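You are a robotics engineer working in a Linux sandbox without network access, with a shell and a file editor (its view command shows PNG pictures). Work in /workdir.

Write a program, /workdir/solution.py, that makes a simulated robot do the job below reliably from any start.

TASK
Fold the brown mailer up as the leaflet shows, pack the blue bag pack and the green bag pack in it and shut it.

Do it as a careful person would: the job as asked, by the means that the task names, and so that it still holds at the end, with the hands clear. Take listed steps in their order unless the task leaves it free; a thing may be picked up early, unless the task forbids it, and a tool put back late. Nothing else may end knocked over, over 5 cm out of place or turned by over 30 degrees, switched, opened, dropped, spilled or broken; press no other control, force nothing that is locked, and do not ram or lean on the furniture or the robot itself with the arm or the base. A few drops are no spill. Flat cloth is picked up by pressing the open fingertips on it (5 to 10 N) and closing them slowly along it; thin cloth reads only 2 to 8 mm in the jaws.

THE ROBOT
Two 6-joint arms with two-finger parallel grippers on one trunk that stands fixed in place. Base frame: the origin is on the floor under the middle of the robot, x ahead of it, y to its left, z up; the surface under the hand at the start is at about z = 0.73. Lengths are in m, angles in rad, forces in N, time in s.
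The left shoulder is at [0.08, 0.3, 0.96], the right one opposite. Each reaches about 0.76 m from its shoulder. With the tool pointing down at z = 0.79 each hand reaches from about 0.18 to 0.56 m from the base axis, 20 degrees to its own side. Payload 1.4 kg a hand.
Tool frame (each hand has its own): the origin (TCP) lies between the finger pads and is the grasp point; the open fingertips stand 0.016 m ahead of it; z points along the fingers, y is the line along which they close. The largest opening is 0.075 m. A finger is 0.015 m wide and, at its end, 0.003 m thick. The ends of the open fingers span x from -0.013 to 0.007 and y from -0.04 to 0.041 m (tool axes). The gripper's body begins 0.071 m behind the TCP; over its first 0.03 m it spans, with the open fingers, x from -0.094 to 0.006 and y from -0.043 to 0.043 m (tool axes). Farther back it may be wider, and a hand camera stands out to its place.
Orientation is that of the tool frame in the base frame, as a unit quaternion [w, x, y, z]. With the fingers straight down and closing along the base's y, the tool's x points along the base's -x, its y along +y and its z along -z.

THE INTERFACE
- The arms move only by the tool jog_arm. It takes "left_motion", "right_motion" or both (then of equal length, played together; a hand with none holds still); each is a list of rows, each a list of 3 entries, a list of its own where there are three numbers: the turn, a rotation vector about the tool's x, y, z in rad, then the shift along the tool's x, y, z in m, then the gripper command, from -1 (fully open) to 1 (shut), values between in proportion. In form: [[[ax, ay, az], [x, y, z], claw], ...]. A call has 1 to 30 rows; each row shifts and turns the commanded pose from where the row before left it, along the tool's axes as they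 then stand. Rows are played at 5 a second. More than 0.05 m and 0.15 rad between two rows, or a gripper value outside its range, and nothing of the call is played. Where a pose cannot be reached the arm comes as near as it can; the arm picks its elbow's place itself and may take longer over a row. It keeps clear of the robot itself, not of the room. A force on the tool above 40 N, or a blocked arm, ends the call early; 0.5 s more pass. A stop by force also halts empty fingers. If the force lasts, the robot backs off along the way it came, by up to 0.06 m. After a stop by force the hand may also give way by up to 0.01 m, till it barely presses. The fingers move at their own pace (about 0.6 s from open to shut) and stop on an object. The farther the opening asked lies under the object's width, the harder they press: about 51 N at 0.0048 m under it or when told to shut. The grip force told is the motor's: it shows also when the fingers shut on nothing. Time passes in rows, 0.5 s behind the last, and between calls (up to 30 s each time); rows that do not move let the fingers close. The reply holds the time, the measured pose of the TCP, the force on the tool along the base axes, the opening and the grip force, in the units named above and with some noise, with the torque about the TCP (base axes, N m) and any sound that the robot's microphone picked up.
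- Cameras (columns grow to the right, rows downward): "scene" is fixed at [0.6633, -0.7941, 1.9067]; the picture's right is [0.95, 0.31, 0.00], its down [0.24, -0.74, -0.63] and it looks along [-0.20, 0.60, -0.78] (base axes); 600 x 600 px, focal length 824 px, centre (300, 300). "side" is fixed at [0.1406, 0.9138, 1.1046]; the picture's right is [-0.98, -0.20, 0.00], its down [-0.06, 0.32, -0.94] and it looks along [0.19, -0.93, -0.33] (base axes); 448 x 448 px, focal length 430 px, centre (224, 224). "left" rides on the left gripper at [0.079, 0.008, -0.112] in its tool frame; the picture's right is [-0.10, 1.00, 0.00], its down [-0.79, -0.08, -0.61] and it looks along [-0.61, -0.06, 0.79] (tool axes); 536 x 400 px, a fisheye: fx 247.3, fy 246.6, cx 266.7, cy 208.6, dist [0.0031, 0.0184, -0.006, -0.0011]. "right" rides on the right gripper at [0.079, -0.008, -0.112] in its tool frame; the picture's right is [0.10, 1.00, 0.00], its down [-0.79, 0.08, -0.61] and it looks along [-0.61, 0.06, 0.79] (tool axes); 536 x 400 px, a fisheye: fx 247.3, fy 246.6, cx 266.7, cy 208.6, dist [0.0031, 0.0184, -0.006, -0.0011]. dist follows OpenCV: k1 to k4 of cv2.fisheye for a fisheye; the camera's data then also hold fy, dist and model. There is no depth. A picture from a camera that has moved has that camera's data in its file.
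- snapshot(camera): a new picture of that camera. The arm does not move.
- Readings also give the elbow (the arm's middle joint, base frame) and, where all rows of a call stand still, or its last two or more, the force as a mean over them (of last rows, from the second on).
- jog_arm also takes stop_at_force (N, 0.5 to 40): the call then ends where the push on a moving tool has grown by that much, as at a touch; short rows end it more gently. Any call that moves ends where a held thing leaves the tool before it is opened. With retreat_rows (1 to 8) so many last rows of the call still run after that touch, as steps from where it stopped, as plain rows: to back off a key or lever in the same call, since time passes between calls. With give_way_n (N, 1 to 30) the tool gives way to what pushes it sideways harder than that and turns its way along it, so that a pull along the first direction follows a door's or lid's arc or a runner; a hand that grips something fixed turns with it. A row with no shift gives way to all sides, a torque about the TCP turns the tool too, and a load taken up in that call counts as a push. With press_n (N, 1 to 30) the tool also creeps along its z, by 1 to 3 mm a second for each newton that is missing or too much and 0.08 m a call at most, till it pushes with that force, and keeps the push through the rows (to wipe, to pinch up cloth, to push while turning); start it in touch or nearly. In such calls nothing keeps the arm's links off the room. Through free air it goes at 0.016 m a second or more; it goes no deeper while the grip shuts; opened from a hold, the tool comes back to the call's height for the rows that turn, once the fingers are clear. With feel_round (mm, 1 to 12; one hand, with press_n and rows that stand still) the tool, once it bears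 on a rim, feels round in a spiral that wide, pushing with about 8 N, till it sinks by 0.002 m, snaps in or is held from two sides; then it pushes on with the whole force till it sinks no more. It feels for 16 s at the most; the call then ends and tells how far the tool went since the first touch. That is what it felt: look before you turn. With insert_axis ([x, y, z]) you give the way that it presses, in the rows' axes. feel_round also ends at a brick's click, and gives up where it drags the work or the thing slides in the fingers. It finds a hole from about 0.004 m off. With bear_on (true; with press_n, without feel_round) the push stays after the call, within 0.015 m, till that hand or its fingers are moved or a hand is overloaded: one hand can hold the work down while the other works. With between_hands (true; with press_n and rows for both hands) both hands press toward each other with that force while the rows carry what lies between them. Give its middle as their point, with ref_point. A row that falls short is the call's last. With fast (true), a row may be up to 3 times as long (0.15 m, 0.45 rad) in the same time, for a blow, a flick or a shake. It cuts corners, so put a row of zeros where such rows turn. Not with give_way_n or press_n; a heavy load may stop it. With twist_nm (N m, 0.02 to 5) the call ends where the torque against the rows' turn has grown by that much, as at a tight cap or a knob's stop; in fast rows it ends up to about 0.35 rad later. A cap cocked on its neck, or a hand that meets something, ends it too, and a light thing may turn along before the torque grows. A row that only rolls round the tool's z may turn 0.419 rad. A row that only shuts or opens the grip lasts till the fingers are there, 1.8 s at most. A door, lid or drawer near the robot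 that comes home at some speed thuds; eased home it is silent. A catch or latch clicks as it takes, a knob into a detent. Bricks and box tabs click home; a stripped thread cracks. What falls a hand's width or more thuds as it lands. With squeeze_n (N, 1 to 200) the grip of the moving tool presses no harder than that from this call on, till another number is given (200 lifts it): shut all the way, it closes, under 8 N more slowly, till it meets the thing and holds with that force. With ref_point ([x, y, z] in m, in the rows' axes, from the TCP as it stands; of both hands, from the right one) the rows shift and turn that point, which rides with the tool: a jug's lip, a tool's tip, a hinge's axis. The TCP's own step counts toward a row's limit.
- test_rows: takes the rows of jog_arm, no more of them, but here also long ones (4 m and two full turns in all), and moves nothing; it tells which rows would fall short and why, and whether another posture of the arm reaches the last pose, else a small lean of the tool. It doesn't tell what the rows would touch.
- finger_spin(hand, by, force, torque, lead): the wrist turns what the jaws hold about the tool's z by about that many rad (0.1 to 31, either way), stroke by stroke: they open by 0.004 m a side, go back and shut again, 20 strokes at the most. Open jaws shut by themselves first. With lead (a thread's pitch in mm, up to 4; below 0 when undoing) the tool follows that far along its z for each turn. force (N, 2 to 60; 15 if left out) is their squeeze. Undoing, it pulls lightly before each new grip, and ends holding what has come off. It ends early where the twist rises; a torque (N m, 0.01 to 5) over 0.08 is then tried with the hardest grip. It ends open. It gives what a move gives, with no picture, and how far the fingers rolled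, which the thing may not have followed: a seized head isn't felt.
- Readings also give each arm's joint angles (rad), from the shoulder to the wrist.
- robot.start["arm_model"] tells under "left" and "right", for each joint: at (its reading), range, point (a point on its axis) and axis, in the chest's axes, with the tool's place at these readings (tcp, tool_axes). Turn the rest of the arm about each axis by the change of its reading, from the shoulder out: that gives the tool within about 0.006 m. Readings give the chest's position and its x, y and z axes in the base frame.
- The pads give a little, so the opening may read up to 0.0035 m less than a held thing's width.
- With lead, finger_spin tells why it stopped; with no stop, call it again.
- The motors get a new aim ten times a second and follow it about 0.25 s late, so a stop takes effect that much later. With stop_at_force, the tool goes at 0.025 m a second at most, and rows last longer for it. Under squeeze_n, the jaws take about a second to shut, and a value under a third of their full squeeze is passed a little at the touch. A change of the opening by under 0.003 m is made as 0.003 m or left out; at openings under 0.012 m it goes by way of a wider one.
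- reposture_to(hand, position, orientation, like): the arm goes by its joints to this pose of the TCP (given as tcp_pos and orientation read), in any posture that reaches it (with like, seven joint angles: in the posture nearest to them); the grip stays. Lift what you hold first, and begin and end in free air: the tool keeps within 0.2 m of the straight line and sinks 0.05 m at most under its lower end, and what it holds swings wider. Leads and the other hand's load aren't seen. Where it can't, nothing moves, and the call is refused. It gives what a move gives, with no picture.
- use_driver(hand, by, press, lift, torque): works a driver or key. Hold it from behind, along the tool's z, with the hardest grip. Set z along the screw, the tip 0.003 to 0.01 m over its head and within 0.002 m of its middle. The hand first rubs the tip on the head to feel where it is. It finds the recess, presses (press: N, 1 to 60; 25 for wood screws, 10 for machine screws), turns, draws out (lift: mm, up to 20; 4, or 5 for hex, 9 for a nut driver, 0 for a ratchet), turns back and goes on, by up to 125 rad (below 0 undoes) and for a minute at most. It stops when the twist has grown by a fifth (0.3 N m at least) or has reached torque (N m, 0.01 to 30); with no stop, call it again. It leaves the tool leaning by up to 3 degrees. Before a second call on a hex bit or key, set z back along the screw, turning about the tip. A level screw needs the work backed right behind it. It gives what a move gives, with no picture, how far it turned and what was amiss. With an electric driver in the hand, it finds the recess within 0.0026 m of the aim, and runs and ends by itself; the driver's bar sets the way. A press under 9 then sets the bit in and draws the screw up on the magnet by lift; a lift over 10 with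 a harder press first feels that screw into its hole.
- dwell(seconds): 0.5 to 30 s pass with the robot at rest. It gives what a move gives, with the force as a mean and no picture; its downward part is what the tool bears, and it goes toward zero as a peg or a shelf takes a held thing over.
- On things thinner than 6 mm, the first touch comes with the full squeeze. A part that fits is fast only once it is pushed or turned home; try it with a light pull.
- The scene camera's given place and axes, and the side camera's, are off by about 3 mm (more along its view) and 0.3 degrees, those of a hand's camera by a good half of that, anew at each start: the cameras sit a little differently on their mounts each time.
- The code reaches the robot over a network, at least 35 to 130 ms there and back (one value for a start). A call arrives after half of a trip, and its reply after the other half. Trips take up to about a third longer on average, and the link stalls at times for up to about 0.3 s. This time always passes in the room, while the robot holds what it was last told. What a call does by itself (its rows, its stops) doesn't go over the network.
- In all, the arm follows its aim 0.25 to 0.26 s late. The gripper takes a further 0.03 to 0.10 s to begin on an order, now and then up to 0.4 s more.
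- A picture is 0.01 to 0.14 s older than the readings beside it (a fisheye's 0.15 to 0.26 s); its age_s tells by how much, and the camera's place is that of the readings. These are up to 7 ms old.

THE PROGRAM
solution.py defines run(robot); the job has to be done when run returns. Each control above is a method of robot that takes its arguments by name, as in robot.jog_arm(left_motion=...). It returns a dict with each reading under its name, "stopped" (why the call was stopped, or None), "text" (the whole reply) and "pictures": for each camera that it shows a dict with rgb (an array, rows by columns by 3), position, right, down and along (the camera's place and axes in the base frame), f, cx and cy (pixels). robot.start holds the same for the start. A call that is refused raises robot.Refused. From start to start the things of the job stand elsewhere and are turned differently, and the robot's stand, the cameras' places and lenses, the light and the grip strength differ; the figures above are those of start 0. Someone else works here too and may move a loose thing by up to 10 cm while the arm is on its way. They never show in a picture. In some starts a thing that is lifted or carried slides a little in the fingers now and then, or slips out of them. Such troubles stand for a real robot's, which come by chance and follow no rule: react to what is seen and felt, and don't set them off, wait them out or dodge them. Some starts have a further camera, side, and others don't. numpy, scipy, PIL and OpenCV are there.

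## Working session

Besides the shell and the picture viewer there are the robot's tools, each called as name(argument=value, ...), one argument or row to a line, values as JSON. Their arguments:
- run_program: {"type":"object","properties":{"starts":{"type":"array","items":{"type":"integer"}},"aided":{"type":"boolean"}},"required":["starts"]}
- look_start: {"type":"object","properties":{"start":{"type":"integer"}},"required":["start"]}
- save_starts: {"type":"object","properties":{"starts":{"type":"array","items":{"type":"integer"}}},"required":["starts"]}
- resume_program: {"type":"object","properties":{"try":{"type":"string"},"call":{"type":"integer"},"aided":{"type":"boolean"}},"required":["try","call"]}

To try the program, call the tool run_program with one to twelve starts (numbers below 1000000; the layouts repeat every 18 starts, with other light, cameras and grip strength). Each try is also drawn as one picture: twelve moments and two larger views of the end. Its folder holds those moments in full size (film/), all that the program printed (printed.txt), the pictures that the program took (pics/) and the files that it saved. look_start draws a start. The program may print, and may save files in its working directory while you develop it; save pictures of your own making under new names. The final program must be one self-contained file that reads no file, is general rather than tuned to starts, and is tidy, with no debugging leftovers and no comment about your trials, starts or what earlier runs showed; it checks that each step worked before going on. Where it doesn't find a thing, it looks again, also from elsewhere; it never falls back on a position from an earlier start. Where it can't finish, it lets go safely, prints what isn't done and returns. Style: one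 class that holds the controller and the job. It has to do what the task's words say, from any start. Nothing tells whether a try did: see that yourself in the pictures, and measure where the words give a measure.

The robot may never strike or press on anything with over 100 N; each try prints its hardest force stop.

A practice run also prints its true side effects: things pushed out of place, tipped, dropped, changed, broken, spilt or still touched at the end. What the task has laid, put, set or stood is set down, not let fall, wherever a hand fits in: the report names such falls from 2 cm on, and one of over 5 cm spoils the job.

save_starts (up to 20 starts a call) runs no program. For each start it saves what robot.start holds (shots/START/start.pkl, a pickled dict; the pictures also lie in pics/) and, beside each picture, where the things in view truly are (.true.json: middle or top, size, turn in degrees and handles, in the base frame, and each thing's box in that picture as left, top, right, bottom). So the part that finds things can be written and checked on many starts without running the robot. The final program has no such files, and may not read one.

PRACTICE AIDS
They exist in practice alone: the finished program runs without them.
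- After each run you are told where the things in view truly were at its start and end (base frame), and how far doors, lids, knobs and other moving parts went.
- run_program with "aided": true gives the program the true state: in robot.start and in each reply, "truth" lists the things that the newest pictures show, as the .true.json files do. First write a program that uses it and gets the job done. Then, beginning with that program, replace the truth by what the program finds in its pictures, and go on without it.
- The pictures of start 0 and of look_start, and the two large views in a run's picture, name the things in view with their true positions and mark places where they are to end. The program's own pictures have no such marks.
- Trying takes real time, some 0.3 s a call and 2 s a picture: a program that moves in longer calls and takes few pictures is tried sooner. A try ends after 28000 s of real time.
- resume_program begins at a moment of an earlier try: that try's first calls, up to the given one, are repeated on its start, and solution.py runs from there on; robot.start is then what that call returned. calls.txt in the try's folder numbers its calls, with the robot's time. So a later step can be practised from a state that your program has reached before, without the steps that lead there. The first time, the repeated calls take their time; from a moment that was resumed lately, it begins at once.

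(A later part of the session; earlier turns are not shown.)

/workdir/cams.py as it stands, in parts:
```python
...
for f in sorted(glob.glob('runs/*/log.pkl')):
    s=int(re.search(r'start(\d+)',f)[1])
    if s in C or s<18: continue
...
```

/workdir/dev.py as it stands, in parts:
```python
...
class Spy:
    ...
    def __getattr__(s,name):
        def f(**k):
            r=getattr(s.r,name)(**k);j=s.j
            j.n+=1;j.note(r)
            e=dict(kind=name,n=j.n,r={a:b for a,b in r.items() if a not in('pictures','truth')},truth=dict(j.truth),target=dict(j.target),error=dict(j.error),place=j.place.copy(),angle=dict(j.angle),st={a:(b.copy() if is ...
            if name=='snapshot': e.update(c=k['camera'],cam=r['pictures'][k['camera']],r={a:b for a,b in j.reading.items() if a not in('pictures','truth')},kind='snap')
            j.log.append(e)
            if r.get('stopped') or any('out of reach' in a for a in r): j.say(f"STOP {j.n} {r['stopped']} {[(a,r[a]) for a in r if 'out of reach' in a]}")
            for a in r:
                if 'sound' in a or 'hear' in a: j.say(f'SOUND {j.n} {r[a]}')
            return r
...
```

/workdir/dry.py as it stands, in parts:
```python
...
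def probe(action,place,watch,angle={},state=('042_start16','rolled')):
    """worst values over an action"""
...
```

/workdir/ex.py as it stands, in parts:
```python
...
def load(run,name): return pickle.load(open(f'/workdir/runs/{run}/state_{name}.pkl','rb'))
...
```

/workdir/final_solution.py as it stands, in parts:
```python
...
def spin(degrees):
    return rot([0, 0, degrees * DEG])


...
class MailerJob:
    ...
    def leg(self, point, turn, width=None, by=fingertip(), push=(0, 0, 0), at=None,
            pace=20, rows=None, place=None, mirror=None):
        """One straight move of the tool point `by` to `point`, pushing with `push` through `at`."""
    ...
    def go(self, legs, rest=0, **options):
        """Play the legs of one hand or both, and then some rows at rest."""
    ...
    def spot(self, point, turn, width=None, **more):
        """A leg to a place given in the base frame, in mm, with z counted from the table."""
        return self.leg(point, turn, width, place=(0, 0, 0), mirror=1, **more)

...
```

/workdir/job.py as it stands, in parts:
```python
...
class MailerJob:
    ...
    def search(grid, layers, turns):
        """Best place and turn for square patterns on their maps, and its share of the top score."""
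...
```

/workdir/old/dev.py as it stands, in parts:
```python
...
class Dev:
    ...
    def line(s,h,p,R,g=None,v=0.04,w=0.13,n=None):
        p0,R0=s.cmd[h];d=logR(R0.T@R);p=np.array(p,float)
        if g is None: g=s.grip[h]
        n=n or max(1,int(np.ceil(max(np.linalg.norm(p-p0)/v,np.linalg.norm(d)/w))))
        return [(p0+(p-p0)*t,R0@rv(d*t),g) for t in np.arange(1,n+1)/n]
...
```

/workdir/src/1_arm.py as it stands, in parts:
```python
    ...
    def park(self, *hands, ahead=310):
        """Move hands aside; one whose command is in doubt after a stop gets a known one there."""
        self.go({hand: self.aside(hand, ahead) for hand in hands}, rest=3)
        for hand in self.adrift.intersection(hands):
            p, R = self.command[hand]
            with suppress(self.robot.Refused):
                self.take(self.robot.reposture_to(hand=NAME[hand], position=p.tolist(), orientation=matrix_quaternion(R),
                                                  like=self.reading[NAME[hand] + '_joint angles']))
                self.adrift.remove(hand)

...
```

```bash
cd /workdir && wc -l dry*.py feas.py off.py && cat dry3.py && sed -n 1329,1462p solution.py; for s in 64 75; do stat -c '%y %n' runs/095_start$s/calls.txt runs/095_start$s/solution.py; done; stat -c '%y %n' runs/094_start1011/calls.txt final_solution.py
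```

```text
   67 dry.py
   20 dry2.py
   27 dry3.py
   37 feas.py
   21 off.py
  172 total
"""reach check of ear / wing / lid steps for many arms and box places"""
import build,pickle,glob
from dev import *
class Rb: start=dict(pickle.load(open('/workdir/shots/14/start.pkl','rb')));Refused=Exception
Rb.start.pop('truth',None)
def worst(d,f):
    w=[(9,)]
    def go(legs,rest=0,**k):
        for h,way in legs.items():
            for st in MailerJob.route(d,h,way if isinstance(way,list) else [way]):
                q=st[0];lo,hi=d.links[h]['range'].T;s=np.minimum(q-lo,hi-q);w.append((round(s.min(),2),NAME[h][0],int(s.argmin())+1));w.append((round(q[2]-.05,2),NAME[h][0],0));d.aim[h]=q
    d.go=go;d.wait=d.trace=d.snap=d.hold_box=d.check_grip=d.turn_box=lambda *a,**k:None;d.shortfall=d.distance=lambda *a:0;d.read_width=lambda h:6
    for h in NAME: d.aim[h]=d.posture(h,d.aside(h))
    f();return min(w)
ds=[Dev(Rb,(r.split('/')[1],'ready')) for r in sorted(glob.glob('runs/06[14]*/state_ready.pkl'))]
def scan(tag,place,f,mirror=1,**ang):
    o=[]
    for d in ds:
        d.place=np.array(place,float);d.angle.update(back=89,lid=0,tuck=0);d.angle.update(ang);d.mirror=mirror;d.attempt=0;o.append(worst(d,lambda:f(d)))
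    print(tag,place,sorted(o)[:3])
if __name__=='__main__':
    for h in(1,-1):
        for yaw in(-3,3):
            for end in(-1,1): scan(f'ear {h} {end}',(438,0,yaw),lambda d:d.fold_ear(h,end),h,back=76)
            scan(f'wing {h}',(426,0,yaw),lambda d:d.fold_wing(h),h)
    for pl in((440,-50,100),(490,-50,100),(400,-50,100),(440,-120,100),(440,20,100),(440,-50,85),(440,-50,115)):
        scan('crease',pl,lambda d:d.crease_lid(),tuck=54);scan('tuck',pl,lambda d:d.tuck_lid(),lid=38,tuck=58)
        raise Trouble(f'the {name} pack is not seen in the middle of the mailer')

    def panel_point(self, name, point, **folds):
        R, t = panel_poses({**self.angle, **folds})[name]
        return R @ point + t

    def fold_wing(self, hand):
        """Sweep a wing forward with one finger, then squeeze it toward the lid with the other behind.

        The lid gives way to the push, so the finger's arc is centred ahead of it at first."""
        def finger(y, ahead, width, force=(0, 0), turn=None, **more):
            point = self.panel_point('lid', (165, y, ahead))
            return self.leg(point, (turn or heel, 0, 43), width, fingertip(1, width), push=(*force, 0), **more)

        def comfort(turn):
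            corners = (190, -25, 65), (125, -25, 65), (115, 37, 65), (45, 5, 0), (170, 40, 65)
            return min(0.1, *(self.slack(hand, self.posture(hand, finger(*corner, turn=turn))) for corner in corners))

        def sweep(angle, force=0, clear=3, **more):
            c, s, radius = np.cos(angle * DEG), np.sin(angle * DEG), np.interp(angle, (60, 90), (43, 40))
            ahead = radius * s - clear * c + np.interp(angle, (0, 25, 55, 90), (0, 10, 8, 0))
            width = np.clip(ahead + np.interp(angle, (100, 135), (25, 6)), 14, 70) if angle > 90 else 65
            return finger(82 + radius * c + clear * s, ahead, width, (-force * c, -force * s), **more)

        self.hold_box(-hand, 418)
        heel = max((88, 90, 86, 92, 84, 95, 81, 98), key=comfort)
        self.go({hand: [dict(finger(190, -25, 65), swing=True), finger(125, -25, 65)]})
        self.go({hand: [sweep(0, pace=12), sweep(15, 1.5, pace=12)]})
        push = self.insist(hand, lambda force: sweep(32, force, rows=3), 3)
        self.go({hand: [sweep(angle, np.interp(angle, (60, 120, 150), (push, 2.5, 0)), pace=12)
                        for angle in range(45, 166, 15)] + [finger(45, 5, 0, rows=4)]}, rest=2)
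        if not 4 < self.read_width(hand) < 12:
            raise Trouble('the wing and the lid are not in the jaws')
        self.wait(20)
        self.go({hand: [sweep(angle, rows=3) for angle in (160, 150, 135, 120, 105, 90)] +
                       [finger(125, 40, 65, pace=10), finger(170, 40, 65)]})

    def face_lid(self):
        """Stand the mailer with its front toward the right hand, as long as the lid leaves the front wall free."""
        if self.angle['lid'] < 15:
            self.turn_box(LEFT, -50, 100)
        self.mirror = LEFT

    def back_stop(self, gap, force=0, height=42, **more):
        """The left hand's shut fingertips behind the back wall."""
        return self.leg((58 + gap, 0, height), (-90, -66, -10), 0, push=(-force, 0, 0), **more)

    def stop_approach(self):
        return [dict(self.back_stop(60, height=120), swing=True), self.back_stop(20), self.back_stop(0, pace=6)]

    def stop_retreat(self):
        return [self.back_stop(20, rows=3), self.back_stop(60, height=120)]

    def crease_tuck(self):
        """Grip the tuck flap from above and bend it forward, while the other hand backs the mailer."""
        def jaws(fold, radius=32, width=0, force=0, lid=0, **more):
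            point = self.panel_point('tuck', (217.4 + radius, 10 + radius * np.tan(28 * DEG), 0), lid=lid, tuck=fold)
            turn = (-90, fold + lid + self.angle['back'] - 90, -28)
            return self.leg(point, turn, width, push=(force, 0, -force), at=(54, 15, 60), **more)

        def bend(*steps):
            self.go({RIGHT: [jaws(fold, force=force, lid=lid, rows=2) for fold, force, lid in steps],
                     LEFT: [self.back_stop(0, max(force - 1, 0), rows=2) for _, force, _ in steps]})
            return self.gap(RIGHT, jaws(steps[-1][0], lid=steps[-1][2]))

        self.face_lid()
        lid, tuck = self.angle['lid'], self.angle['tuck']
        self.go({RIGHT: [dict(jaws(tuck, 100, 50, lid=lid), swing=True), jaws(tuck, 65, 50, lid=lid),
                         jaws(tuck, 32, 36, lid=lid, pace=8), jaws(tuck, lid=lid, rows=5)], LEFT: self.stop_approach()})
        self.check_grip(RIGHT, 'tuck flap')
        steps = np.c_[np.linspace(tuck, 94, 13), np.interp(range(13), (0, 4, 12), (0, 3.5 + lid / 15, 4.5 + lid / 15)),
                      np.interp(range(13), (0, 6, 12), (lid, -3, -9))][1:]
        for part in np.split(steps, 4):
            gap = bend(*part)
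            if gap[2] > 14:
                raise Trouble('the tuck flap has slid in the jaws')
        self.wait(12)
        bend((80, 2, -5), (65, 1, 0), (52, 0, 0))
        self.go({RIGHT: [jaws(52, width=30, rows=4), jaws(52, 85, 30)], LEFT: self.stop_retreat()})

    def on_tuck(self, lid, tuck, reach, force=(0, 0), height=0, width=50, **more):
        """The right hand's front finger on the tuck flap, `reach` from its crease, pushing backward and down."""
        point = self.panel_point('tuck', (217.4 + reach, 0, -2.5), lid=lid, tuck=tuck) + [0, 0, height]
        return self.leg(point, (-90, min(lid / 2.6, 20), -35), width, fingertip(-1, 50), (force[0], 0, -force[1]), **more)

    def crease_lid(self):
        """Bend the lid forward by leaning on its tuck flap."""
        self.face_lid()
        lid, tuck = self.angle['lid'], self.angle['tuck']
        self.go({RIGHT: [dict(self.on_tuck(lid, tuck, 27, height=35), swing=True), self.on_tuck(lid, tuck, 27, pace=8)]})
        self.go({RIGHT: [self.on_tuck(angle, tuck + min((angle - lid) / 2, 12), 24, (0, 2), pace=10)
                         for angle in np.linspace(lid, 50, 7)[1:]]})
        self.insist(RIGHT, lambda force: self.on_tuck(56, tuck + 12, 24, (0, force), rows=3), 2)
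        self.wait(12)
        self.go({RIGHT: [self.on_tuck(48, tuck + 5, 24, rows=4), self.on_tuck(36, tuck, 24, width=70, rows=4),
                         self.on_tuck(30, tuck, 24, height=60, width=70)]})

    def tuck_lid(self):
        """Push the tuck flap in over the front wall, against the other hand; the rear finger presses the lid down."""
        def rear(x, z, roll, force=(0, 0), width=50, **more):
            return self.leg((x, 0, z), (-90, roll, -35), width, fingertip(1, 50), (force[0], 0, -force[1]), **more)

        self.face_lid()
        level, most = ((44, 6.5), (41, 7.3), (46, 6), (39, 8), (43, 7))[self.attempt]
        lid, tuck = self.angle['lid'], min(self.angle['tuck'], 80)
        self.go({RIGHT: [dict(self.on_tuck(lid, tuck, 35, height=35), swing=True), self.on_tuck(lid, tuck, 35, pace=8)],
                 LEFT: self.stop_approach()})
        shares = np.arange(1, 7) / 6
        push = [self.on_tuck(np.interp(share, (0, 0.6), (lid, level)), tuck + share * (114 - tuck), 35,
                             (most * share, 1.5), rows=2) for share in shares]
        self.go({RIGHT: push, LEFT: [self.back_stop(0, max(most * share - 2, 0), rows=2) for share in shares]}, rest=1)
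        for leg in [push[-1]] + [self.on_tuck(angle, 114, 35, (most, 2.5), rows=4) for angle in (54, 62, 69)]:
            self.go({RIGHT: leg})
            if not -22 < self.shortfall(RIGHT, leg) < 7:
                raise Trouble('the tuck flap does not pass inside the front wall')
        self.go({RIGHT: [rear(0, 79, 16, (0, 4), rows=4), rear(-15, 83, 10, (-2, 4), rows=4),
                         rear(-28, 82, 5, (-2, 5), rows=4), rear(-28, 64, 5, (0, 7), rows=5)],
                 LEFT: self.back_stop(0, rows=4)})
        self.wait(10)
        self.go({RIGHT: [rear(-28, 66, 5, rows=4), rear(-35, 150, 10, width=70)], LEFT: self.stop_retreat()})

    def press_lid(self):
        """Press the lid home and keep it there till its crease has set."""
        def press(lid, force, height=0, **more):
            point = self.panel_point('lid', (195, 0, -2.5), lid=lid) + [0, 0, height]
            return self.leg(point, (-90, 10, -30), 0, push=(0, 0, -force), **more)

        lid = self.angle['lid']
        self.go({RIGHT: [dict(press(lid, 0, 50), swing=True), press(lid, 0, pace=8), press(max(lid, 80), 4, pace=6),
                         press(92, 8 + 2 * self.attempt, pace=6)]})
        self.wait(20)
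        self.go({RIGHT: [press(90, 0, rows=4), press(90, 0, 60)]})

    # --------------------------------------------------------------------- the job
1970-01-01 00:00:00.000000000 +0000 runs/095_start64/calls.txt
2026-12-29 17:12:52.727694562 +0000 runs/095_start64/solution.py
1970-01-01 00:00:00.000000000 +0000 runs/095_start75/calls.txt
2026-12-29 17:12:51.581178100 +0000 runs/095_start75/solution.py
1970-01-01 00:00:00.000000000 +0000 runs/094_start1011/calls.txt
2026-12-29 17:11:41.503507097 +0000 final_solution.py
```

```bash
cd /workdir && grep -l "held thing left" runs/0[5-9]*/full.txt runs/0[5-9]*/printed.txt 2>/dev/null | xargs grep -H "WITHDRAW.*\(held thing\|slipped\)\|Setback.*\(held thing\|slipped\)" | cut -c1-170 | grep -v printed.txt | head -60; echo; ls -d runs/0[5-9]* | wc -l; cat dry.py; cat feas.py; cat whole.py; grep -n "limit\|depth" solution.py
```

```text
runs/056_start16/full.txt:[488] WITHDRAW stopped in row 4 (right hand): the held thing left the tool; the commanded pose is now the measured one
runs/056_start2/full.txt:[211] WITHDRAW stopped in row 6 (right hand): the held thing left the tool; the commanded pose is now the measured one
runs/056_start3/full.txt:[221] WITHDRAW stopped in row 6 (right hand): the held thing left the tool; the commanded pose is now the measured one
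runs/085_start59/full.txt:[35] WITHDRAW stopped in row 7 (right hand): the held thing left the tool
runs/091_start1015/full.txt:[104] WITHDRAW stopped in row 9 (right hand): the held thing left the tool

125
"""dry run of solution.py: reach and clearances. dry.py [-v] [view indices]"""
import sys,build,types,pickle,cv2
import dev
from dev import *
from model import hand as handcloud,_cyl,draw,cKDTree
import model
OLD={'front':'fw','back':'bw','lid':'l','tuck':'tf'}
def oldang(a): return {(OLD.get(k) or (k if isinstance(k,str) else 'lr'[k[1]<0]+{'front ear':'fe','back ear':'be','outer':'ow','top':'wt','inner':'iw','wing':'lW'}[k[0]])):v for k,v in a.items()}
def armcloud(s,h,q):
    p,R,P,A=s.chain(s.links[h],q);P=P*1000;c=p*1000+R@[-44,0,-167];o=P[4]-c;o/=np.linalg.norm(o)
    return np.vstack([_cyl(c+o*25,c+o*95,33,10),_cyl(P[3]-A[3]*38,P[3]+A[3]*38,33,10),_cyl(P[3],c+o*45,25,10),_cyl(P[2]+(P[3]-P[2])*.2,P[3],32,12),_cyl(P[1],P[2],35,14)])/1000
def cloud(s,h,nominal=False):
    q=(s.target if nominal else s.aim)[h];p0,R0=s.chain(s.links[h],q)[:2];p,R=(p0,R0) if nominal else s.true_pose(h,q)
    return np.vstack([handcloud(NAME[h],s.width[h])@R.T+p,(armcloud(s,h,q)-p0)@R0@R.T+p])
NF=2*len(model.FING);LOG=[];W={}
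lead0=Dev.lead
def lead(s,h,*a):
    o=lead0(s,h,*a);W['i']=W.get('i',0)+1
    def low(k,v): W[k]=min(W.get(k,(9e9,)),v)
    lo,hi=s.links[h]['range'].T;m=np.minimum(s.aim[h]-lo,hi-s.aim[h]);low('lim',(round(m.min(),2),NAME[h][0],int(m.argmin())+1,W['i']))
    for nom in(False,True):
        a,b=cloud(s,h,nom),cloud(s,-h,nom);low('hands',(round(min(cKDTree(a).query(b[::2],distance_upper_bound=0.08)[0].min(),.08)*1000),W['i']))
        P=a[:-550];low('slab',(round(1000*np.linalg.norm(np.c_[P[:,0]-.166,np.abs(P[:,2]-.82)-.035,np.abs(P[:,1])-.43].clip(0),axis=1).min()),W['i']))
        if not nom: low('body',(round(a[NF:,2].min()*1000-730),W['i']));low('tips',(round(a[:NF,2].min()*1000-730),W['i']));low('far',(-round(a[a[:,2]<.95,0].max(initial=0)*1000),))
    if getattr(s,'watch',None):
        m,s.mirror=s.mirror,1;R,t=s.frame();s.mirror=m;c=(cloud(s,h)-t)@R*1000;c=c[np.abs(c).max(1)<300]
        if len(c):
            g=model.gap(np.c_[-c[:,1],c[:,0],c[:,2]-1.5],oldang(s.angle));n=min(s.watch,key=g.get);low('card',(round(g[n]),n,NAME[h][0],W['i']))
    return o
def send(s,rows,options):
    s.n+=1
    for h in rows:
        q=np.zeros(7);q[JOINTS]=s.aim[h];s.reading[NAME[h]+'_joint angles']=q;s.reading[NAME[h]+'_grip_width']=max(s.width[h],2.5)/1000
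    if W and ('-v' in sys.argv or W['hands'][0]<25 or W['lim'][0]<.2 or W['slab'][0]<25 or W['body'][0]<10 or W['tips'][0]<2 or W.get('card',(99,))[0]<10): print(f'  call {s.n} ({W.pop("i")}):',*[f'{k} {" ".join(map(str,v))};' for k,v in W.items()])
    W.clear()
def view(s,ang={},title='',tilt=0,**k):
    m,s.mirror=s.mirror,1;R,t=s.frame();s.mirror=m;ang=oldang({**s.angle,**ang});C=[(cloud(s,h)-t)@R*1000 for h in(1,-1)]
    if tilt: C=[(c-[-54,0,0])@rot([0,-tilt*DEG,0])+[-54,0,0] for c in C]
    for h,c in zip('lr',C):
        g=model.gap(np.c_[-c[:,1],c[:,0],c[:,2]-1.5],ang);g={n:round(float(v),1) for n,v in g.items() if v<10}
        if g: print('  view',len(LOG),title,h,g)
    LOG.append(draw(ang,C,title=title,**k))
Dev.say=lambda *a:None;Dev.lead=lead;Dev.send=send;Dev.view=view;Dev.DRY=True
Dev.trace=lambda s,t,*a:'-v' in sys.argv and print(s.n,t);Dev.mark=Dev.save=Dev.snap=lambda s,*a:None;Dev.cheat=lambda s,*a:None
Dev.wait=lambda s,t:setattr(s,'n',s.n+1)
carry0=Dev.carry
def carry(s,*a,**k):
    w,s.watch=getattr(s,'watch',None),None;carry0(s,*a,**k);s.watch=w
Dev.carry=carry
class Rb:
    start=dict(pickle.load(open('shots/14/start.pkl','rb')));start.pop('truth',None);Refused=Exception
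def probe(action,place,watch,angle={},state=('042_start16','rolled')):
    """worst values over an action"""
    d=Dev(Rb,state);d.place=np.array(place,float);d.depth=place[0]+25;d.watch=None
    d.angle.update({('outer',1):90,('top',1):80,('inner',1):100,('outer',-1):90,('top',-1):80,('inner',-1):100,'back':88,'lid':0,**angle})
    d.view=lambda a={},**k:None;d.out_of_reach=lambda r:None
    def snd(rows,options):
        for h in rows:
            q=np.zeros(7);q[JOINTS]=d.aim[h];d.reading[NAME[h]+'_joint angles']=q;d.reading[NAME[h]+'_grip_width']=max(d.width[h],2.5)/1000
    d.send=snd;d.park(1,-1);W.clear();d.watch=watch;action(d)
    return ' '.join(f'{k} {" ".join(map(str,v))};' for k,v in W.items() if k in('lim','slab','card','far'))
if __name__=='__main__':
    import solution
    solution.run(Rb)
    if LOG:
        a=[int(x) for x in sys.argv[1:] if x.isdigit()] or range(min(3,len(LOG)))
        cv2.imwrite('v/a.png',np.vstack([LOG[i] for i in a]))
"""static feasibility on the job class"""
import build,pickle,itertools
from job import *
from model import hand as handcloud,_cyl,cKDTree
import model
np.set_printoptions(precision=2,suppress=True,linewidth=200)
class Rb: start=pickle.load(open('/workdir/shots/14/start.pkl','rb'))
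d=MailerJob(Rb)
HC={}
def hc(h,w):
    k=(h,round(w))
    if k not in HC: HC[k]=handcloud(NAME[h],round(w))[::3]
    return HC[k]
def q_of(h,leg): return d.angles_for(h,leg['p']-leg['R']@leg['by'],leg['R'])
def balls(h,q):
    p,R,P,A=d.chain(d.links[h],q);c=p+R@[-.044,0,-.167];o=P[4]-c;o/=np.linalg.norm(o)
    seg=lambda a,b,r,n:np.c_[np.linspace(a,b,n),np.full(n,r)]
    return np.vstack([seg(c+o*.03,c+o*.075,.036,2),seg(P[3]-A[3]*.02,P[3]+A[3]*.02,.036,2),seg(P[3],c+o*.045,.025,3),seg(P[2]+(P[3]-P[2])*.2,P[3],.032,6),seg(P[1],P[2],.035,5)])
def body(h,leg):
    q=q_of(h,leg);p,R=d.chain(d.links[h],q)[:2];C=hc(h,leg['width'] or 0)@R.T+p
    return q,np.vstack([np.c_[C,np.zeros(len(C))],balls(h,q)])
def slabgap(B): return 1000*(np.linalg.norm(np.c_[B[:,0]-.166,np.abs(B[:,2]-.82)-.035,np.abs(B[:,1])-.43].clip(0),axis=1)-B[:,3])[:-5].min()
def quick(h,leg): return d.slack(h,q_of(h,leg))
def which(h,q):
    lo,hi=d.links[h]['range'].T;m=np.minimum(q-lo,hi-q);return int(m.argmin())+1
def check(h,leg):
    q,B=body(h,leg);nf=2*len(model.FING)//3
    low=B[B[:,2]-B[:,3]<.93]
    return dict(lim=d.slack(h,q),j=which(h,q),slab=slabgap(B),table=1000*(B[nf:,2]-B[nf:,3]).min()-730,far=1000*(low[:,0]+low[:,3]-(low[:,2]-.73)*.36).max(initial=0),B=B)
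def apart(A,B):
    best=1
    for r in np.unique(A[:,3]):
        t=cKDTree(A[A[:,3]==r,:3]);best=min(best,(t.query(B[:,:3])[0]-B[:,3]-r).min())
    return best*1000
def worst(h,legs):
    c=[check(h,l) for l in legs];k=min(c,key=lambda x:x['lim'])
    return dict(lim=round(k['lim'],2),j=k['j'],slab=round(min(x['slab'] for x in c)),table=round(min(x['table'] for x in c)),far=round(max(x['far'] for x in c)))
import sys; sys.path.insert(0,'/workdir')
from dev import *
def f(d):
    d.QUIET=True
    d.work()
run=main(f)
131:    depth = cv2.distanceTransform(image, cv2.DIST_L2, 5) - cv2.distanceTransform(1 - image, cv2.DIST_L2, 5)
133:    return depth[index[..., 1], index[..., 0]] > -margin
215:        self.depth = self.limit = None
751:        """How far ahead the leaflet stands, from the brown drawings on it; sets the working depth."""
756:        self.limit = grid[rows[0], 0, 0] - 20 if len(rows) else self.blank_middle()[0] + 260
757:        self.depth = float(np.interp(self.limit, (640, 690, 800, 840), (400, 435, 435, 465)))
784:        x, y = np.clip(x - 20, 340, self.limit - 190), y + hand * 30
843:            point = grid[np.argmin(np.hypot(1.5 * (halfway[:, 0] - self.depth - 10),
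861:        goal = np.array([self.depth, -side * 40, side * 62])
871:            x = min(x, max(self.limit, self.depth + 225) - (outline @ spin(heading)[0]).max())
896:        across *= np.sign(across[:2] @ ((self.depth, hand * 300) - place[:2]))
956:        goal = np.array([self.depth - 25, hand * 470, 0])
1051:        self.slide(folder, lambda up, **more: fold(50, up, **more), (self.depth, -self.mirror * 30, self.mirror * 90), 4)
1058:        self.carry(-25, self.angle['front'], (self.depth, self.mirror * y, self.mirror * turn))
1118:        self.slide(folder, lambda _, **more: fold(72, **more), (min(self.depth, 430), -folder * 130, 0))
1474:                if self.depth:
```

```bash
cd /workdir && ls shots | tr '\n' ' '; ls shots/16 shots/16/pics; python - <<'E'
import json,glob
f=sorted(glob.glob('shots/16/pics/*scene*.true.json'))[0]
t=json.load(open(f))
for x in (t['things'] if isinstance(t,dict) else t): print({k:v for k,v in x.items() if k in('name','centre','size','yaw')})
E
grep -h "room\|limit" runs/085*/full.txt runs/074*/full.txt runs/067*/full.txt | head -50; grep -n "report" src/*.py
```

```text
0 1 10 1000 1001 1002 1003 1004 1005 1006 1007 1008 1009 1010 1011 1012 1013 1014 1015 1016 1017 1018 1019 11 12 13 14 15 16 17 2 3 4 5 6 7 8 9 shots/16:
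pics
start.pkl

shots/16/pics:
000_left.json
000_left.png
000_left.true.json
000_right.json
000_right.png
000_right.true.json
000_scene.json
000_scene.png
000_scene.true.json
000_side.json
000_side.png
000_side.true.json
{'name': 'brown mailer', 'centre': [0.508, -0.143, 0.731], 'size': [0.186, 0.108, 0.003], 'yaw': 29.0}
{'name': 'blue bag pack', 'centre': [0.609, 0.276, 0.738], 'size': [0.115, 0.055, 0.017], 'yaw': 138.0}
{'name': 'brown mailer inside', 'size': [0.142, 0.081], 'yaw': 29.0}
{'name': 'green bag pack', 'centre': [0.58, -0.358, 0.738], 'size': [0.115, 0.055, 0.017], 'yaw': -87.0}
{'name': 'brown mailer left inner wall', 'centre': [0.344, -0.235, 0.731]}
{'name': 'brown mailer left front ear', 'centre': [0.449, -0.27, 0.731]}
{'name': 'brown mailer left wall top', 'centre': [0.372, -0.219, 0.731]}
{'name': 'brown mailer left outer wall', 'centre': [0.401, -0.203, 0.731]}
STOP 95 stopped in row 2 (left hand): the force on the tool passed its limit at 40 N (the readings are from after the stop); the commanded pose is now the measured one []
[95] WITHDRAW stopped in row 2 (left hand): the force on the tool passed its limit at 40 N (the readings are from after the stop)
STOP 209 stopped in row 12 (right hand): the force on the tool passed its limit at 40 N (the readings are from after the stop); the commanded pose is now the measured one []
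STOP 103 stopped in row 2 (left hand): the force on the tool passed its limit at 40 N (the readings are from after the stop); the commanded pose is now the measured one []
[103] WITHDRAW stopped in row 2 (left hand): the force on the tool passed its limit at 40 N (the readings are from after the stop)
STOP 274 stopped in row 13 (left hand): the force on the tool passed its limit at 40 N (the readings are from after the stop); the commanded pose is now the measured one []
[274] WITHDRAW stopped in row 13 (left hand): the force on the tool passed its limit at 40 N (the readings are from after the stop)
STOP 128 stopped in row 2 (left hand): the force on the tool passed its limit at 40 N (the readings are from after the stop); the commanded pose is now the measured one []
[128] WITHDRAW stopped in row 2 (left hand): the force on the tool passed its limit at 40 N (the readings are from after the stop)
STOP 502 stopped in row 12 (right hand): the force on the tool passed its limit at 40 N (the readings are from after the stop); the commanded pose is now the measured one []
STOP 100 stopped in row 2 (right hand): the force on the tool passed its limit at 40 N (the readings are from after the stop); the commanded pose is now the measured one []
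[100] WITHDRAW stopped in row 2 (right hand): the force on the tool passed its limit at 40 N (the readings are from after the stop)
src/2_sight.py:220:            self.report('look', place, angles, share, count, unknown)
src/3_survey.py:24:            self.report('blank', place, share, count)
src/3_survey.py:53:            self.report('camera', seen.origin - view.origin, rotvec(seen.axes @ view.axes.T) / DEG, share, count)
src/3_survey.py:142:                self.report('pack', name, place, score)
src/3_survey.py:146:        self.report('edge', name, place, score)
src/3_survey.py:174:            self.report('near', name, seen, score)
src/3_survey.py:232:            self.report('laid', name, place, score)
src/7_lid.py:15:            self.report('inside', name, place, score)
```

```bash
cd /workdir && cat > edge.py <<'E'
import pickle,glob,re,collections
from dev import *
lim=collections.defaultdict(list)
for f in sorted(glob.glob('runs/0[6-9]*/state_ready.pkl')):
    s=int(re.search(r'start(\d+)',f)[1]);st=pickle.load(open(f,'rb'))
    if st.get('limit'): lim[s%18].append(int(st['limit']))
tiles=[]
for s in range(18):
    st=pickle.load(open(f'shots/{s}/start.pkl','rb'));c=st['pictures']['scene']
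    X,Y=np.meshgrid(np.arange(100,900,2.5),np.arange(700,-700,-2.5));P=np.dstack([X,Y,X*0+730])/1000-c['position']
    z=P@c['along'];u=c['f']*(P@c['right'])/z+c['cx'];v=c['f']*(P@c['down'])/z+c['cy']
    im=cv2.remap(np.array(c['rgb'],np.uint8),u.astype('f'),v.astype('f'),cv2.INTER_LINEAR)[...,::-1].copy()
    for x in range(200,900,100): cv2.line(im,(int((x-100)/2.5),0),(int((x-100)/2.5),12),(0,255,255),1)
    if lim[s]:
        L=np.median(lim[s]);k=int((L-480-100)/2.5)
        for y in range(0,560,20): cv2.line(im,(k,y),(k,y+6),(0,0,255),1)
    cv2.putText(im,f'{s} {lim[s]}',(3,28),0,.42,(0,255,255),1);tiles.append(im);print(s,lim[s])
cv2.imwrite('v/edges.png',np.vstack([np.hstack(tiles[i:i+6]) for i in(0,6,12)]))
E
python edge.py
```

```text
0 [636, 640, 641]
1 [602, 619, 608]
2 [718, 722, 722, 713]
3 [846, 826, 826, 823, 835]
4 [807, 720, 720, 725, 712]
5 [688, 696, 696, 699]
6 [702, 677, 690, 705]
7 [754, 766, 775, 772]
8 [690, 681, 696, 742]
9 [718, 718, 717, 716]
10 [769, 769, 752, 752]
11 [808, 801, 801]
12 [650, 639, 649]
13 [720, 720, 711]
14 [736, 736, 735]
15 [677, 674, 700]
16 [858, 863]
17 [789, 789, 773]
```

View /workdir/v/edges.png

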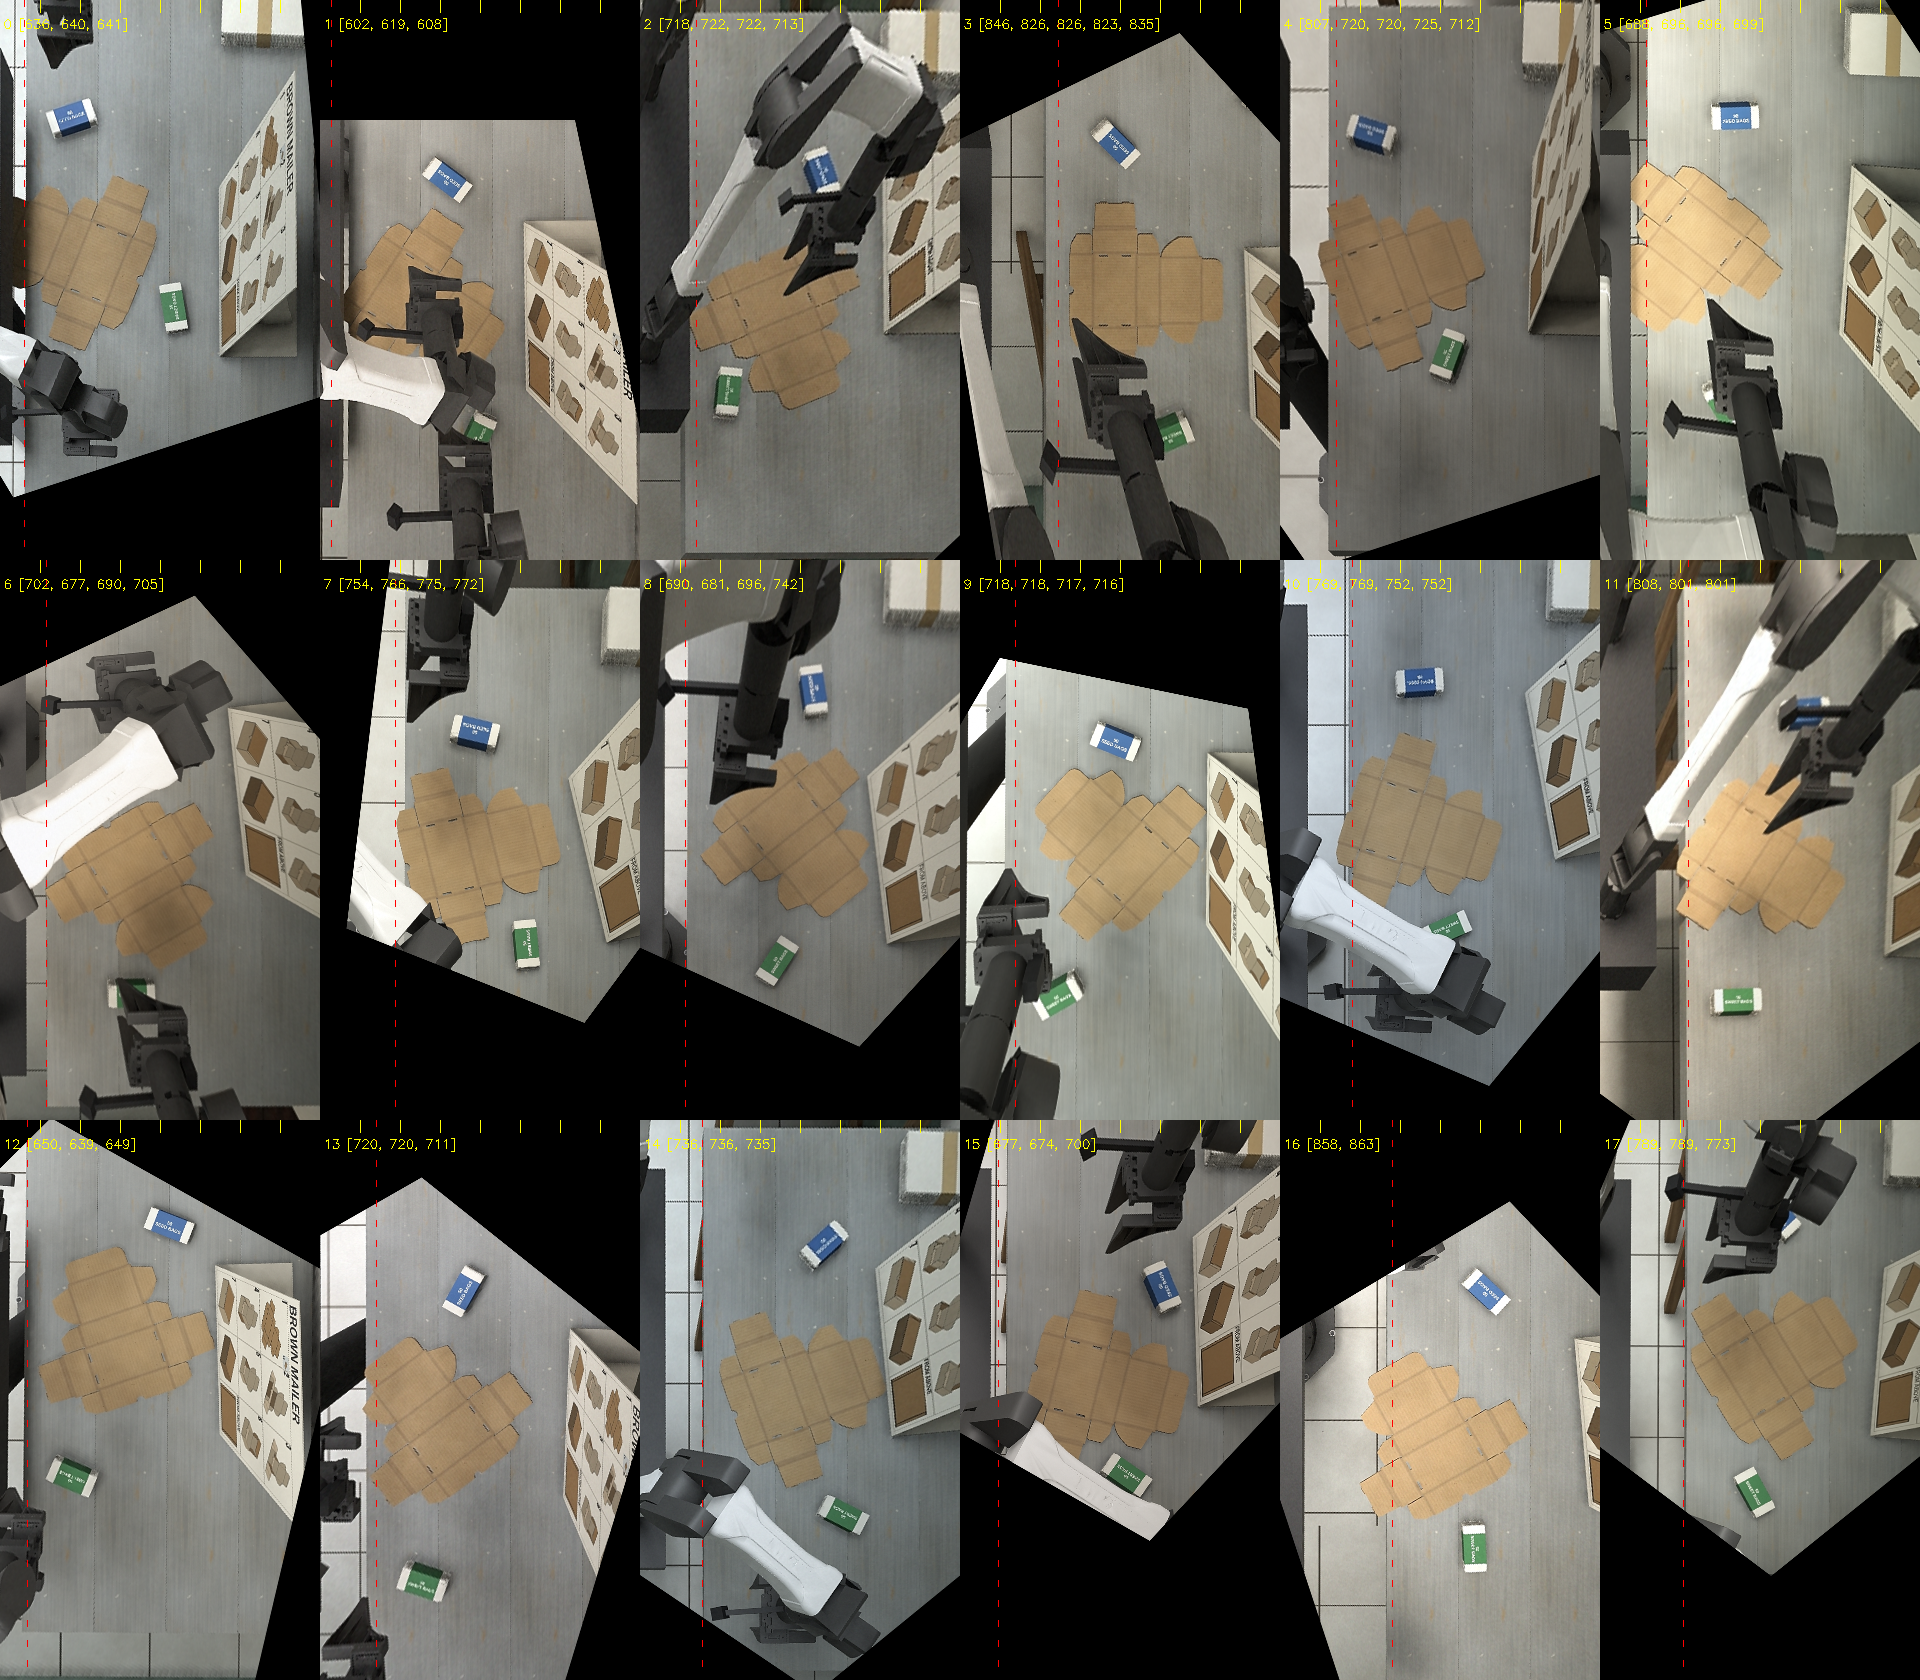

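```bash
cd /workdir && cp final_solution.py old/final_v1.py && cp -r src old/src_v1 && cat > dry4.py <<'E'
"""stow path: reach, clearance to the card, nearest x of the pack"""
import sys,glob
from dry import *
states=[(r.split('/')[1],'ready') for r in sorted(glob.glob('runs/085*/state_ready.pkl'))][::3]
WATCH=['l','tf','llW','rlW','bw']
def act(hand,via,lid):
    def f(d):
        d.mirror=hand
        def inside(x,y,z,width=None,**m): return d.leg((x,y,z),(-90,0,-20),width,**m)
        w,d.watch=d.watch,None
        d.go({hand:d.spot((d.depth-25,hand*470,20),(0,0,-20),55)});W.clear();d.watch=w
        d.go({hand:[inside(*v) for v in via]+[inside(-8,10,80),inside(-4,10,25),inside(-4,10,9),inside(-4,10,9,61),inside(-4,10,50),inside(-10,0,90),inside(-40,200,130)]})
    return f
if __name__=='__main__':
    for place in((440,40,50),(490,40,50),(540,40,50),(540,0,50),(540,40,56),(540,-20,48),(560,20,52)):
        for hand in(1,-1):
            pl=(place[0],hand*place[1],hand*place[2])
            for st in states[:2]:
                print(pl,st[0],probe(act(hand,[(150,230,40),(-8,210,80)],0),pl,WATCH,{'front':90,'back':89},st),'packx',round(place[0]+(spin(place[2])@[-8,200,0])[0]))
E
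timeout 550 python dry4.py; sed -n 1000,1012p solution.py
```

```text
(440, 40, 50) 085_start52 lim 0.54 l 3 17; slab 39 18; far -522; card 3 l l 36; packx 282
(440, 40, 50) 085_start56 lim 0.56 l 3 18; slab 39 18; far -522; card 3 l l 36; packx 282
(440, -40, -50) 085_start52 lim 0.52 r 3 17; slab 39 18; far -522; card 3 l r 35; packx 282
(440, -40, -50) 085_start56 lim 0.53 r 3 18; slab 39 18; far -522; card 3 l r 35; packx 282
(490, 40, 50) 085_start52 lim 0.72 l 3 18; slab 70 19; far -572; card 3 l l 36; packx 332
(490, 40, 50) 085_start56 lim 0.72 l 4 42; slab 70 19; far -572; card 3 l l 36; packx 332
(490, -40, -50) 085_start52 lim 0.7 r 3 18; slab 70 19; far -572; card 3 l r 36; packx 332
(490, -40, -50) 085_start56 lim 0.71 r 3 19; slab 69 19; far -572; card 3 l r 36; packx 332
(540, 40, 50) 085_start52 lim 0.61 l 4 44; slab 115 19; far -622; card 3 l l 38; packx 382
(540, 40, 50) 085_start56 lim 0.49 l 4 44; slab 113 19; far -622; card 3 l l 38; packx 382
(540, -40, -50) 085_start52 lim 0.61 r 4 43; slab 114 19; far -622; card 3 l r 37; packx 382
(540, -40, -50) 085_start56 lim 0.59 r 4 43; slab 112 19; far -622; card 3 l r 37; packx 382
(540, 0, 50) 085_start52 lim 0.13 l 3 51; slab 115 21; far -621; card 3 l l 42; packx 382
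(540, 0, 50) 085_start56 lim -0.12 l 3 54; slab 114 21; far -620; card 3 l l 43; packx 382
(540, 0, -50) 085_start52 lim 0.37 r 3 48; slab 115 21; far -622; card 3 l r 41; packx 382
(540, 0, -50) 085_start56 lim 0.42 r 4 48; slab 112 21; far -622; card 3 l r 41; packx 382
(540, 40, 56) 085_start52 lim 0.61 l 4 45; slab 96 20; far -623; card 3 l l 39; packx 370
(540, 40, 56) 085_start56 lim 0.49 l 4 45; slab 95 20; far -623; card 3 l l 39; packx 370
(540, -40, -56) 085_start52 lim 0.61 r 4 45; slab 96 20; far -623; card 3 l r 39; packx 370
(540, -40, -56) 085_start56 lim 0.59 r 4 45; slab 96 20; far -623; card 3 l r 39; packx 370
(540, -20, 48) 085_start52 lim -0.22 l 3 55; slab 122 21; far -619; card 3 l l 44; packx 386
(540, -20, 48) 085_start56 lim -0.32 l 3 58; slab 122 21; far -618; card 3 l l 50; packx 386
(540, 20, -48) 085_start52 lim -0.16 r 3 54; slab 122 21; far -619; card 3 l r 43; packx 386
(540, 20, -48) 085_start56 lim -0.12 r 3 54; slab 119 21; far -620; card 3 l r 43; packx 386
(560, 20, 52) 085_start52 lim -0.13 l 3 53; slab 127 20; far -640; card 3 l l 42; packx 397
(560, 20, 52) 085_start56 lim -0.26 l 3 58; slab 126 20; far -639; card 3 l l 48; packx 397
(560, -20, -52) 085_start52 lim -0.07 r 3 52; slab 126 20; far -641; card 3 l r 41; packx 397
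(560, -20, -52) 085_start56 lim -0.03 r 3 51; slab 124 20; far -641; card 3 l r 41; packx 397

    def slide(self, hand, grip, place, lift=0):
        """Slide the mailer to `place`; `grip` gives the holding hand's leg for a lift and a place."""
        change = np.subtract(place, self.held_place)
        count = int(max(np.hypot(*change[:2]) / 30, abs(change[2]) / 8)) + 1
        self.go({hand: [grip(lift, place=self.held_place + change * i / count) for i in range(count + 1)] +
                       [grip(0, place=place, rows=2)]})
        self.place = self.held_place = np.array(place, float)

    def carry(self, along, slope, place, lift=4):
        """Slide the mailer to `place` by its front wall."""
        self.slide(self.holder, lambda up, **more: self.on_wall(-54, along, 32 + up, slope, 30, **more), place, lift)
```

```bash
cd /workdir && grep -H MARK runs/091*/full.txt runs/085*/full.txt | grep -i "box\|packed" | cut -c1-100; cat src/7_lid.py | sed -n 1,62p; grep -n "def turn_box" -A9 src/6_sides.py; sed -n 527,583p solution.py; sed -n 651,662p solution.py; cat ed.py; cat t25.py
```

```text
    # ------------------------------------------------------------- packing and lid

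    def stow_pack(self, name, level):
        """Lay a pack lengthwise in the middle of the mailer, on `level` packs that are in it already."""
        hand = LEFT if self.packs[name][1] > 0 else RIGHT
        top, turn = 20 + 17 * level, (0, 0, -20)

        def inside(x, y, z, width=None, **more):
            return self.leg((x, y, z), (-90, 0, turn[2]), width, **more)

        def locate():
            self.go({hand: inside(-10, 0, 90, 61)}, rest=4)
            place, score = self.search_pack(name, self.picture(NAME[hand]), self.place + [0, 0, 90], top)
            self.report('inside', name, place, score)
            offset = self.frame()[0].T @ [*(place - self.place)[:2], top]
            return offset if score > 0.55 and (np.abs(offset[:2]) < (35, 45)).all() else None

        def lay(y):
            self.go({hand: [inside(-4, y, top + 5, pace=10), inside(-4, y, top - 11, pace=8)]}, rest=2)
            self.go({hand: [inside(-4, y, top - 11, 61, rows=4), inside(-4, y, 50, pace=8)]}, squeeze_n=200)

        self.turn_box(hand, 40, 50)
        self.mirror, offset = hand, None
        if self.attempt:
            self.go({hand: dict(inside(-40, 200, 130), swing=True)})
            offset = locate()
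            self.go({hand: inside(-40, 200, 130)})
        if offset is None:
            point, turn, middle = self.grip_pack(name, hand,
                                                 self.find_pack(name, hand) if self.attempt else self.packs[name])
            self.go({hand: [self.spot(point + [0, 0, 20], turn), inside(150, 230, 40),
                            inside(-8, 210, 80), inside(-8, middle, 80)]})
            self.trace('above', hand)
            if self.read_width(hand) < 45:
                raise Trouble(f'the {name} pack has slipped from the jaws')
            lay(middle)
        for _ in range(4):
            offset = locate()
            if offset is None:
                break
            if abs(offset[1]) < 8:
                self.go({hand: inside(-40, 200, 130)})
                self.look()
                return
            x, y = np.clip(offset[0], -12, 8), offset[1]
            self.go({hand: [inside(x, y, 55, 65), inside(x, y, top - 11, pace=7)]}, rest=1)
            self.go({hand: inside(x, y, top - 11, 0, rows=7)}, squeeze_n=10)
            self.trace('again', hand)
            self.go({hand: inside(x, y, top + 5, pace=8)})
            lay(0)
        raise Trouble(f'the {name} pack is not seen in the middle of the mailer')

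    def panel_point(self, name, point, **folds):
        R, t = panel_poses({**self.angle, **folds})[name]
        return R @ point + t

    def fold_wing(self, hand):
        """Sweep a wing forward with one finger, then squeeze it toward the lid with the other behind.

        The lid gives way to the push, so the finger's arc is centred ahead of it at first."""
        def finger(y, ahead, width, force=(0, 0), turn=None, **more):
45:    def turn_box(self, hand, y, turn):
46-        """Turn the mailer so that its lid stands out of a wrist's way, and let go of it."""
47-        if self.holder or (np.abs(self.place - (440, hand * y, hand * turn)) > (25, 50, 12)).any():
48-            self.take_box(hand)
49-            self.carry(48, 90, (440, hand * y, hand * turn), lift=2)
50-            self.release_box()
51-            self.look()
52-
53-    def fold_ear(self, hand, end):
54-        """Sweep an ear (end -1 front, +1 back) far inward with the shut fingertips.
    def picture(self, camera):
        """A picture with its camera's pose, its colours as shares of brightness, and what blocks it."""
        lens = self.robot.snapshot(camera=camera)['pictures'][camera]
        rgb = cv2.GaussianBlur(lens['rgb'].astype(np.float32), (0, 0), 0.7)
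        total = rgb.sum(2) + 40
        view = SimpleNamespace(lens=lens, light=total / 3, tint=rgb / total[..., None],
                               warmth=(rgb[..., 0] - rgb[..., 2]) / total,
                               origin=(np.array(lens['position']) - [0, 0, TABLE]) * 1000,
                               axes=np.array([lens['right'], lens['down'], lens['along']]).T)
        for hand, name in NAME.items():
            if name == camera:
                p, R = self.read_pose(hand)
                q = self.read_joints(hand)
                view.arm = hand, q, self.target[hand] - q, R.T @ (lens['position'] - p), R.T @ view.axes
                view.origin, view.axes = self.camera_pose(*view.arm)
        rays = pixel_rays(view, 4)
        ground = view.origin - rays * view.origin[2] / np.minimum(rays[..., 2:], -0.01)
        bench = (np.abs(ground[..., :2] - [450, 0]) < [250, 480]).all(-1)
        clear, bench = (cv2.resize(np.float32(mask), rgb.shape[1::-1]) > 0.6
                        for mask in (~self.blocked(view.origin, rays), bench))
        view.clear = np.float32(clear & (view.light > 30))
        table = np.percentile(np.r_[view.warmth[bench & clear], 0], 25)
        view.card = np.float32(np.clip((view.warmth - table - 0.075) / 0.025, -1, 1) * view.clear)
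        view.proof = np.minimum(view.card, bench)
        return view

    def camera_pose(self, hand, q, lag, offset, axes, error=None):
        e = self.error[hand] if error is None else error
        p, R = self.sensed_pose(hand, q, lag, e)
        return (p + R @ (offset + axes @ e[12:15]) - [0, 0, TABLE]) * 1000, R @ axes @ rot(e[15:18])

    def blocked(self, origin, rays):
        """Which rays from a camera meet the arms or the robot's stand."""
        balls = np.vstack([self.balls(hand, self.read_joints(hand), self.read_width(hand)) for hand in NAME]) - [*origin, 0]
        balls.reshape(2, -1, 4)[:, -14:, 3] += 10
        x, y, z, radius = balls[np.linalg.norm(balls[:, :3], axis=1) > balls[:, 3] + 5].T
        along = np.clip(rays @ [x, y, z], 0, None)
        hidden = (x ** 2 + y ** 2 + z ** 2 - along ** 2 < (radius + 3) ** 2).any(-1)
        for height in (50, 90, 130):
            level = origin + rays * min(height - origin[2], 0) / np.minimum(rays[..., 2:], -0.01)
            hidden |= (level[..., 0] < 175) & (np.abs(level[..., 1]) < 440)
        return hidden

    @staticmethod
    def plan_view(view, grid, image):
        """An image's values at the points of a grid, less their median; NaN where they are hidden."""
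        pixels = project(view, grid)
        values, hidden = sample(image, pixels), ~(sample(view.clear, pixels) > 0.5)
        values[hidden] = np.nan
        return values if hidden.all() else values - np.nanmedian(values, axis=(0, 1))

    @staticmethod
    def card_map(views, grid):
        """Summed over the views: +1 where a point shows brown card, -1 where it does not, 0 where it is hidden."""
        return sum(np.nan_to_num(sample(view.card, project(view, grid))) for view in views)

    @staticmethod
    def search(grid, layers, turns):
        """Best place and turn for square patterns on their maps, and its share of the top score."""
        size = len(layers[0][1])
        best = (-np.inf,)
        for turn in turns:
            matrix = cv2.getRotationMatrix2D((size // 2, size // 2), float(turn), 1)
            scores = sum(cv2.matchTemplate(np.float32(image), cv2.warpAffine(np.float32(pattern), matrix, (size, size)),
                                           cv2.TM_CCORR) for image, pattern in layers)
            _, score, _, (column, row) = cv2.minMaxLoc(scores)
            best = max(best, (score, *grid[row + size // 2, column + size // 2, :2], turn))
        return np.array(best[1:], float), best[0] / sum(np.abs(pattern).sum() for _, pattern in layers)

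def sub(f,a,b,n=1):
    f=f if '/' in f or '.' in f else __import__('glob').glob(f'src/{f}*')[0]
    s=open(f).read();assert s.count(a)==n,(f,a,s.count(a));open(f,'w').write(s.replace(a,b))
import pickle,sys,re,glob,numpy as np
import build
from dev import *
np.set_printoptions(precision=1,suppress=True,linewidth=220,formatter={'float':lambda x:f'{x:5.1f}'})
for run in sys.argv[1:]:
  for r in sorted(glob.glob(f'runs/{run}*')):
    try: D=pickle.load(open(r+'/log.pkl','rb'))['log']
    except Exception: continue
    o=r[5:]
    for h in (1,-1):
        E=[]
        for e in D:
            if e['kind']=='snap': continue
            j=MailerJob.__new__(MailerJob);j.__dict__.update(e['st']);j.reading=e['r']
            p,R=j.read_pose(h);pc,Rc=j.chain(j.links[h],j.read_joints(h))[:2]
            E.append(np.r_[(pc-p)*1000,rotvec(Rc@R.T)/DEG,e['r'][NAME[h]+'_joint angles'][2]/DEG])
        E=np.array(E);o+=f' {NAME[h][0]} rms{np.sqrt((E**2).mean(0))} max {np.abs(E[:,:3]).max():.1f}'
    print(o)
```

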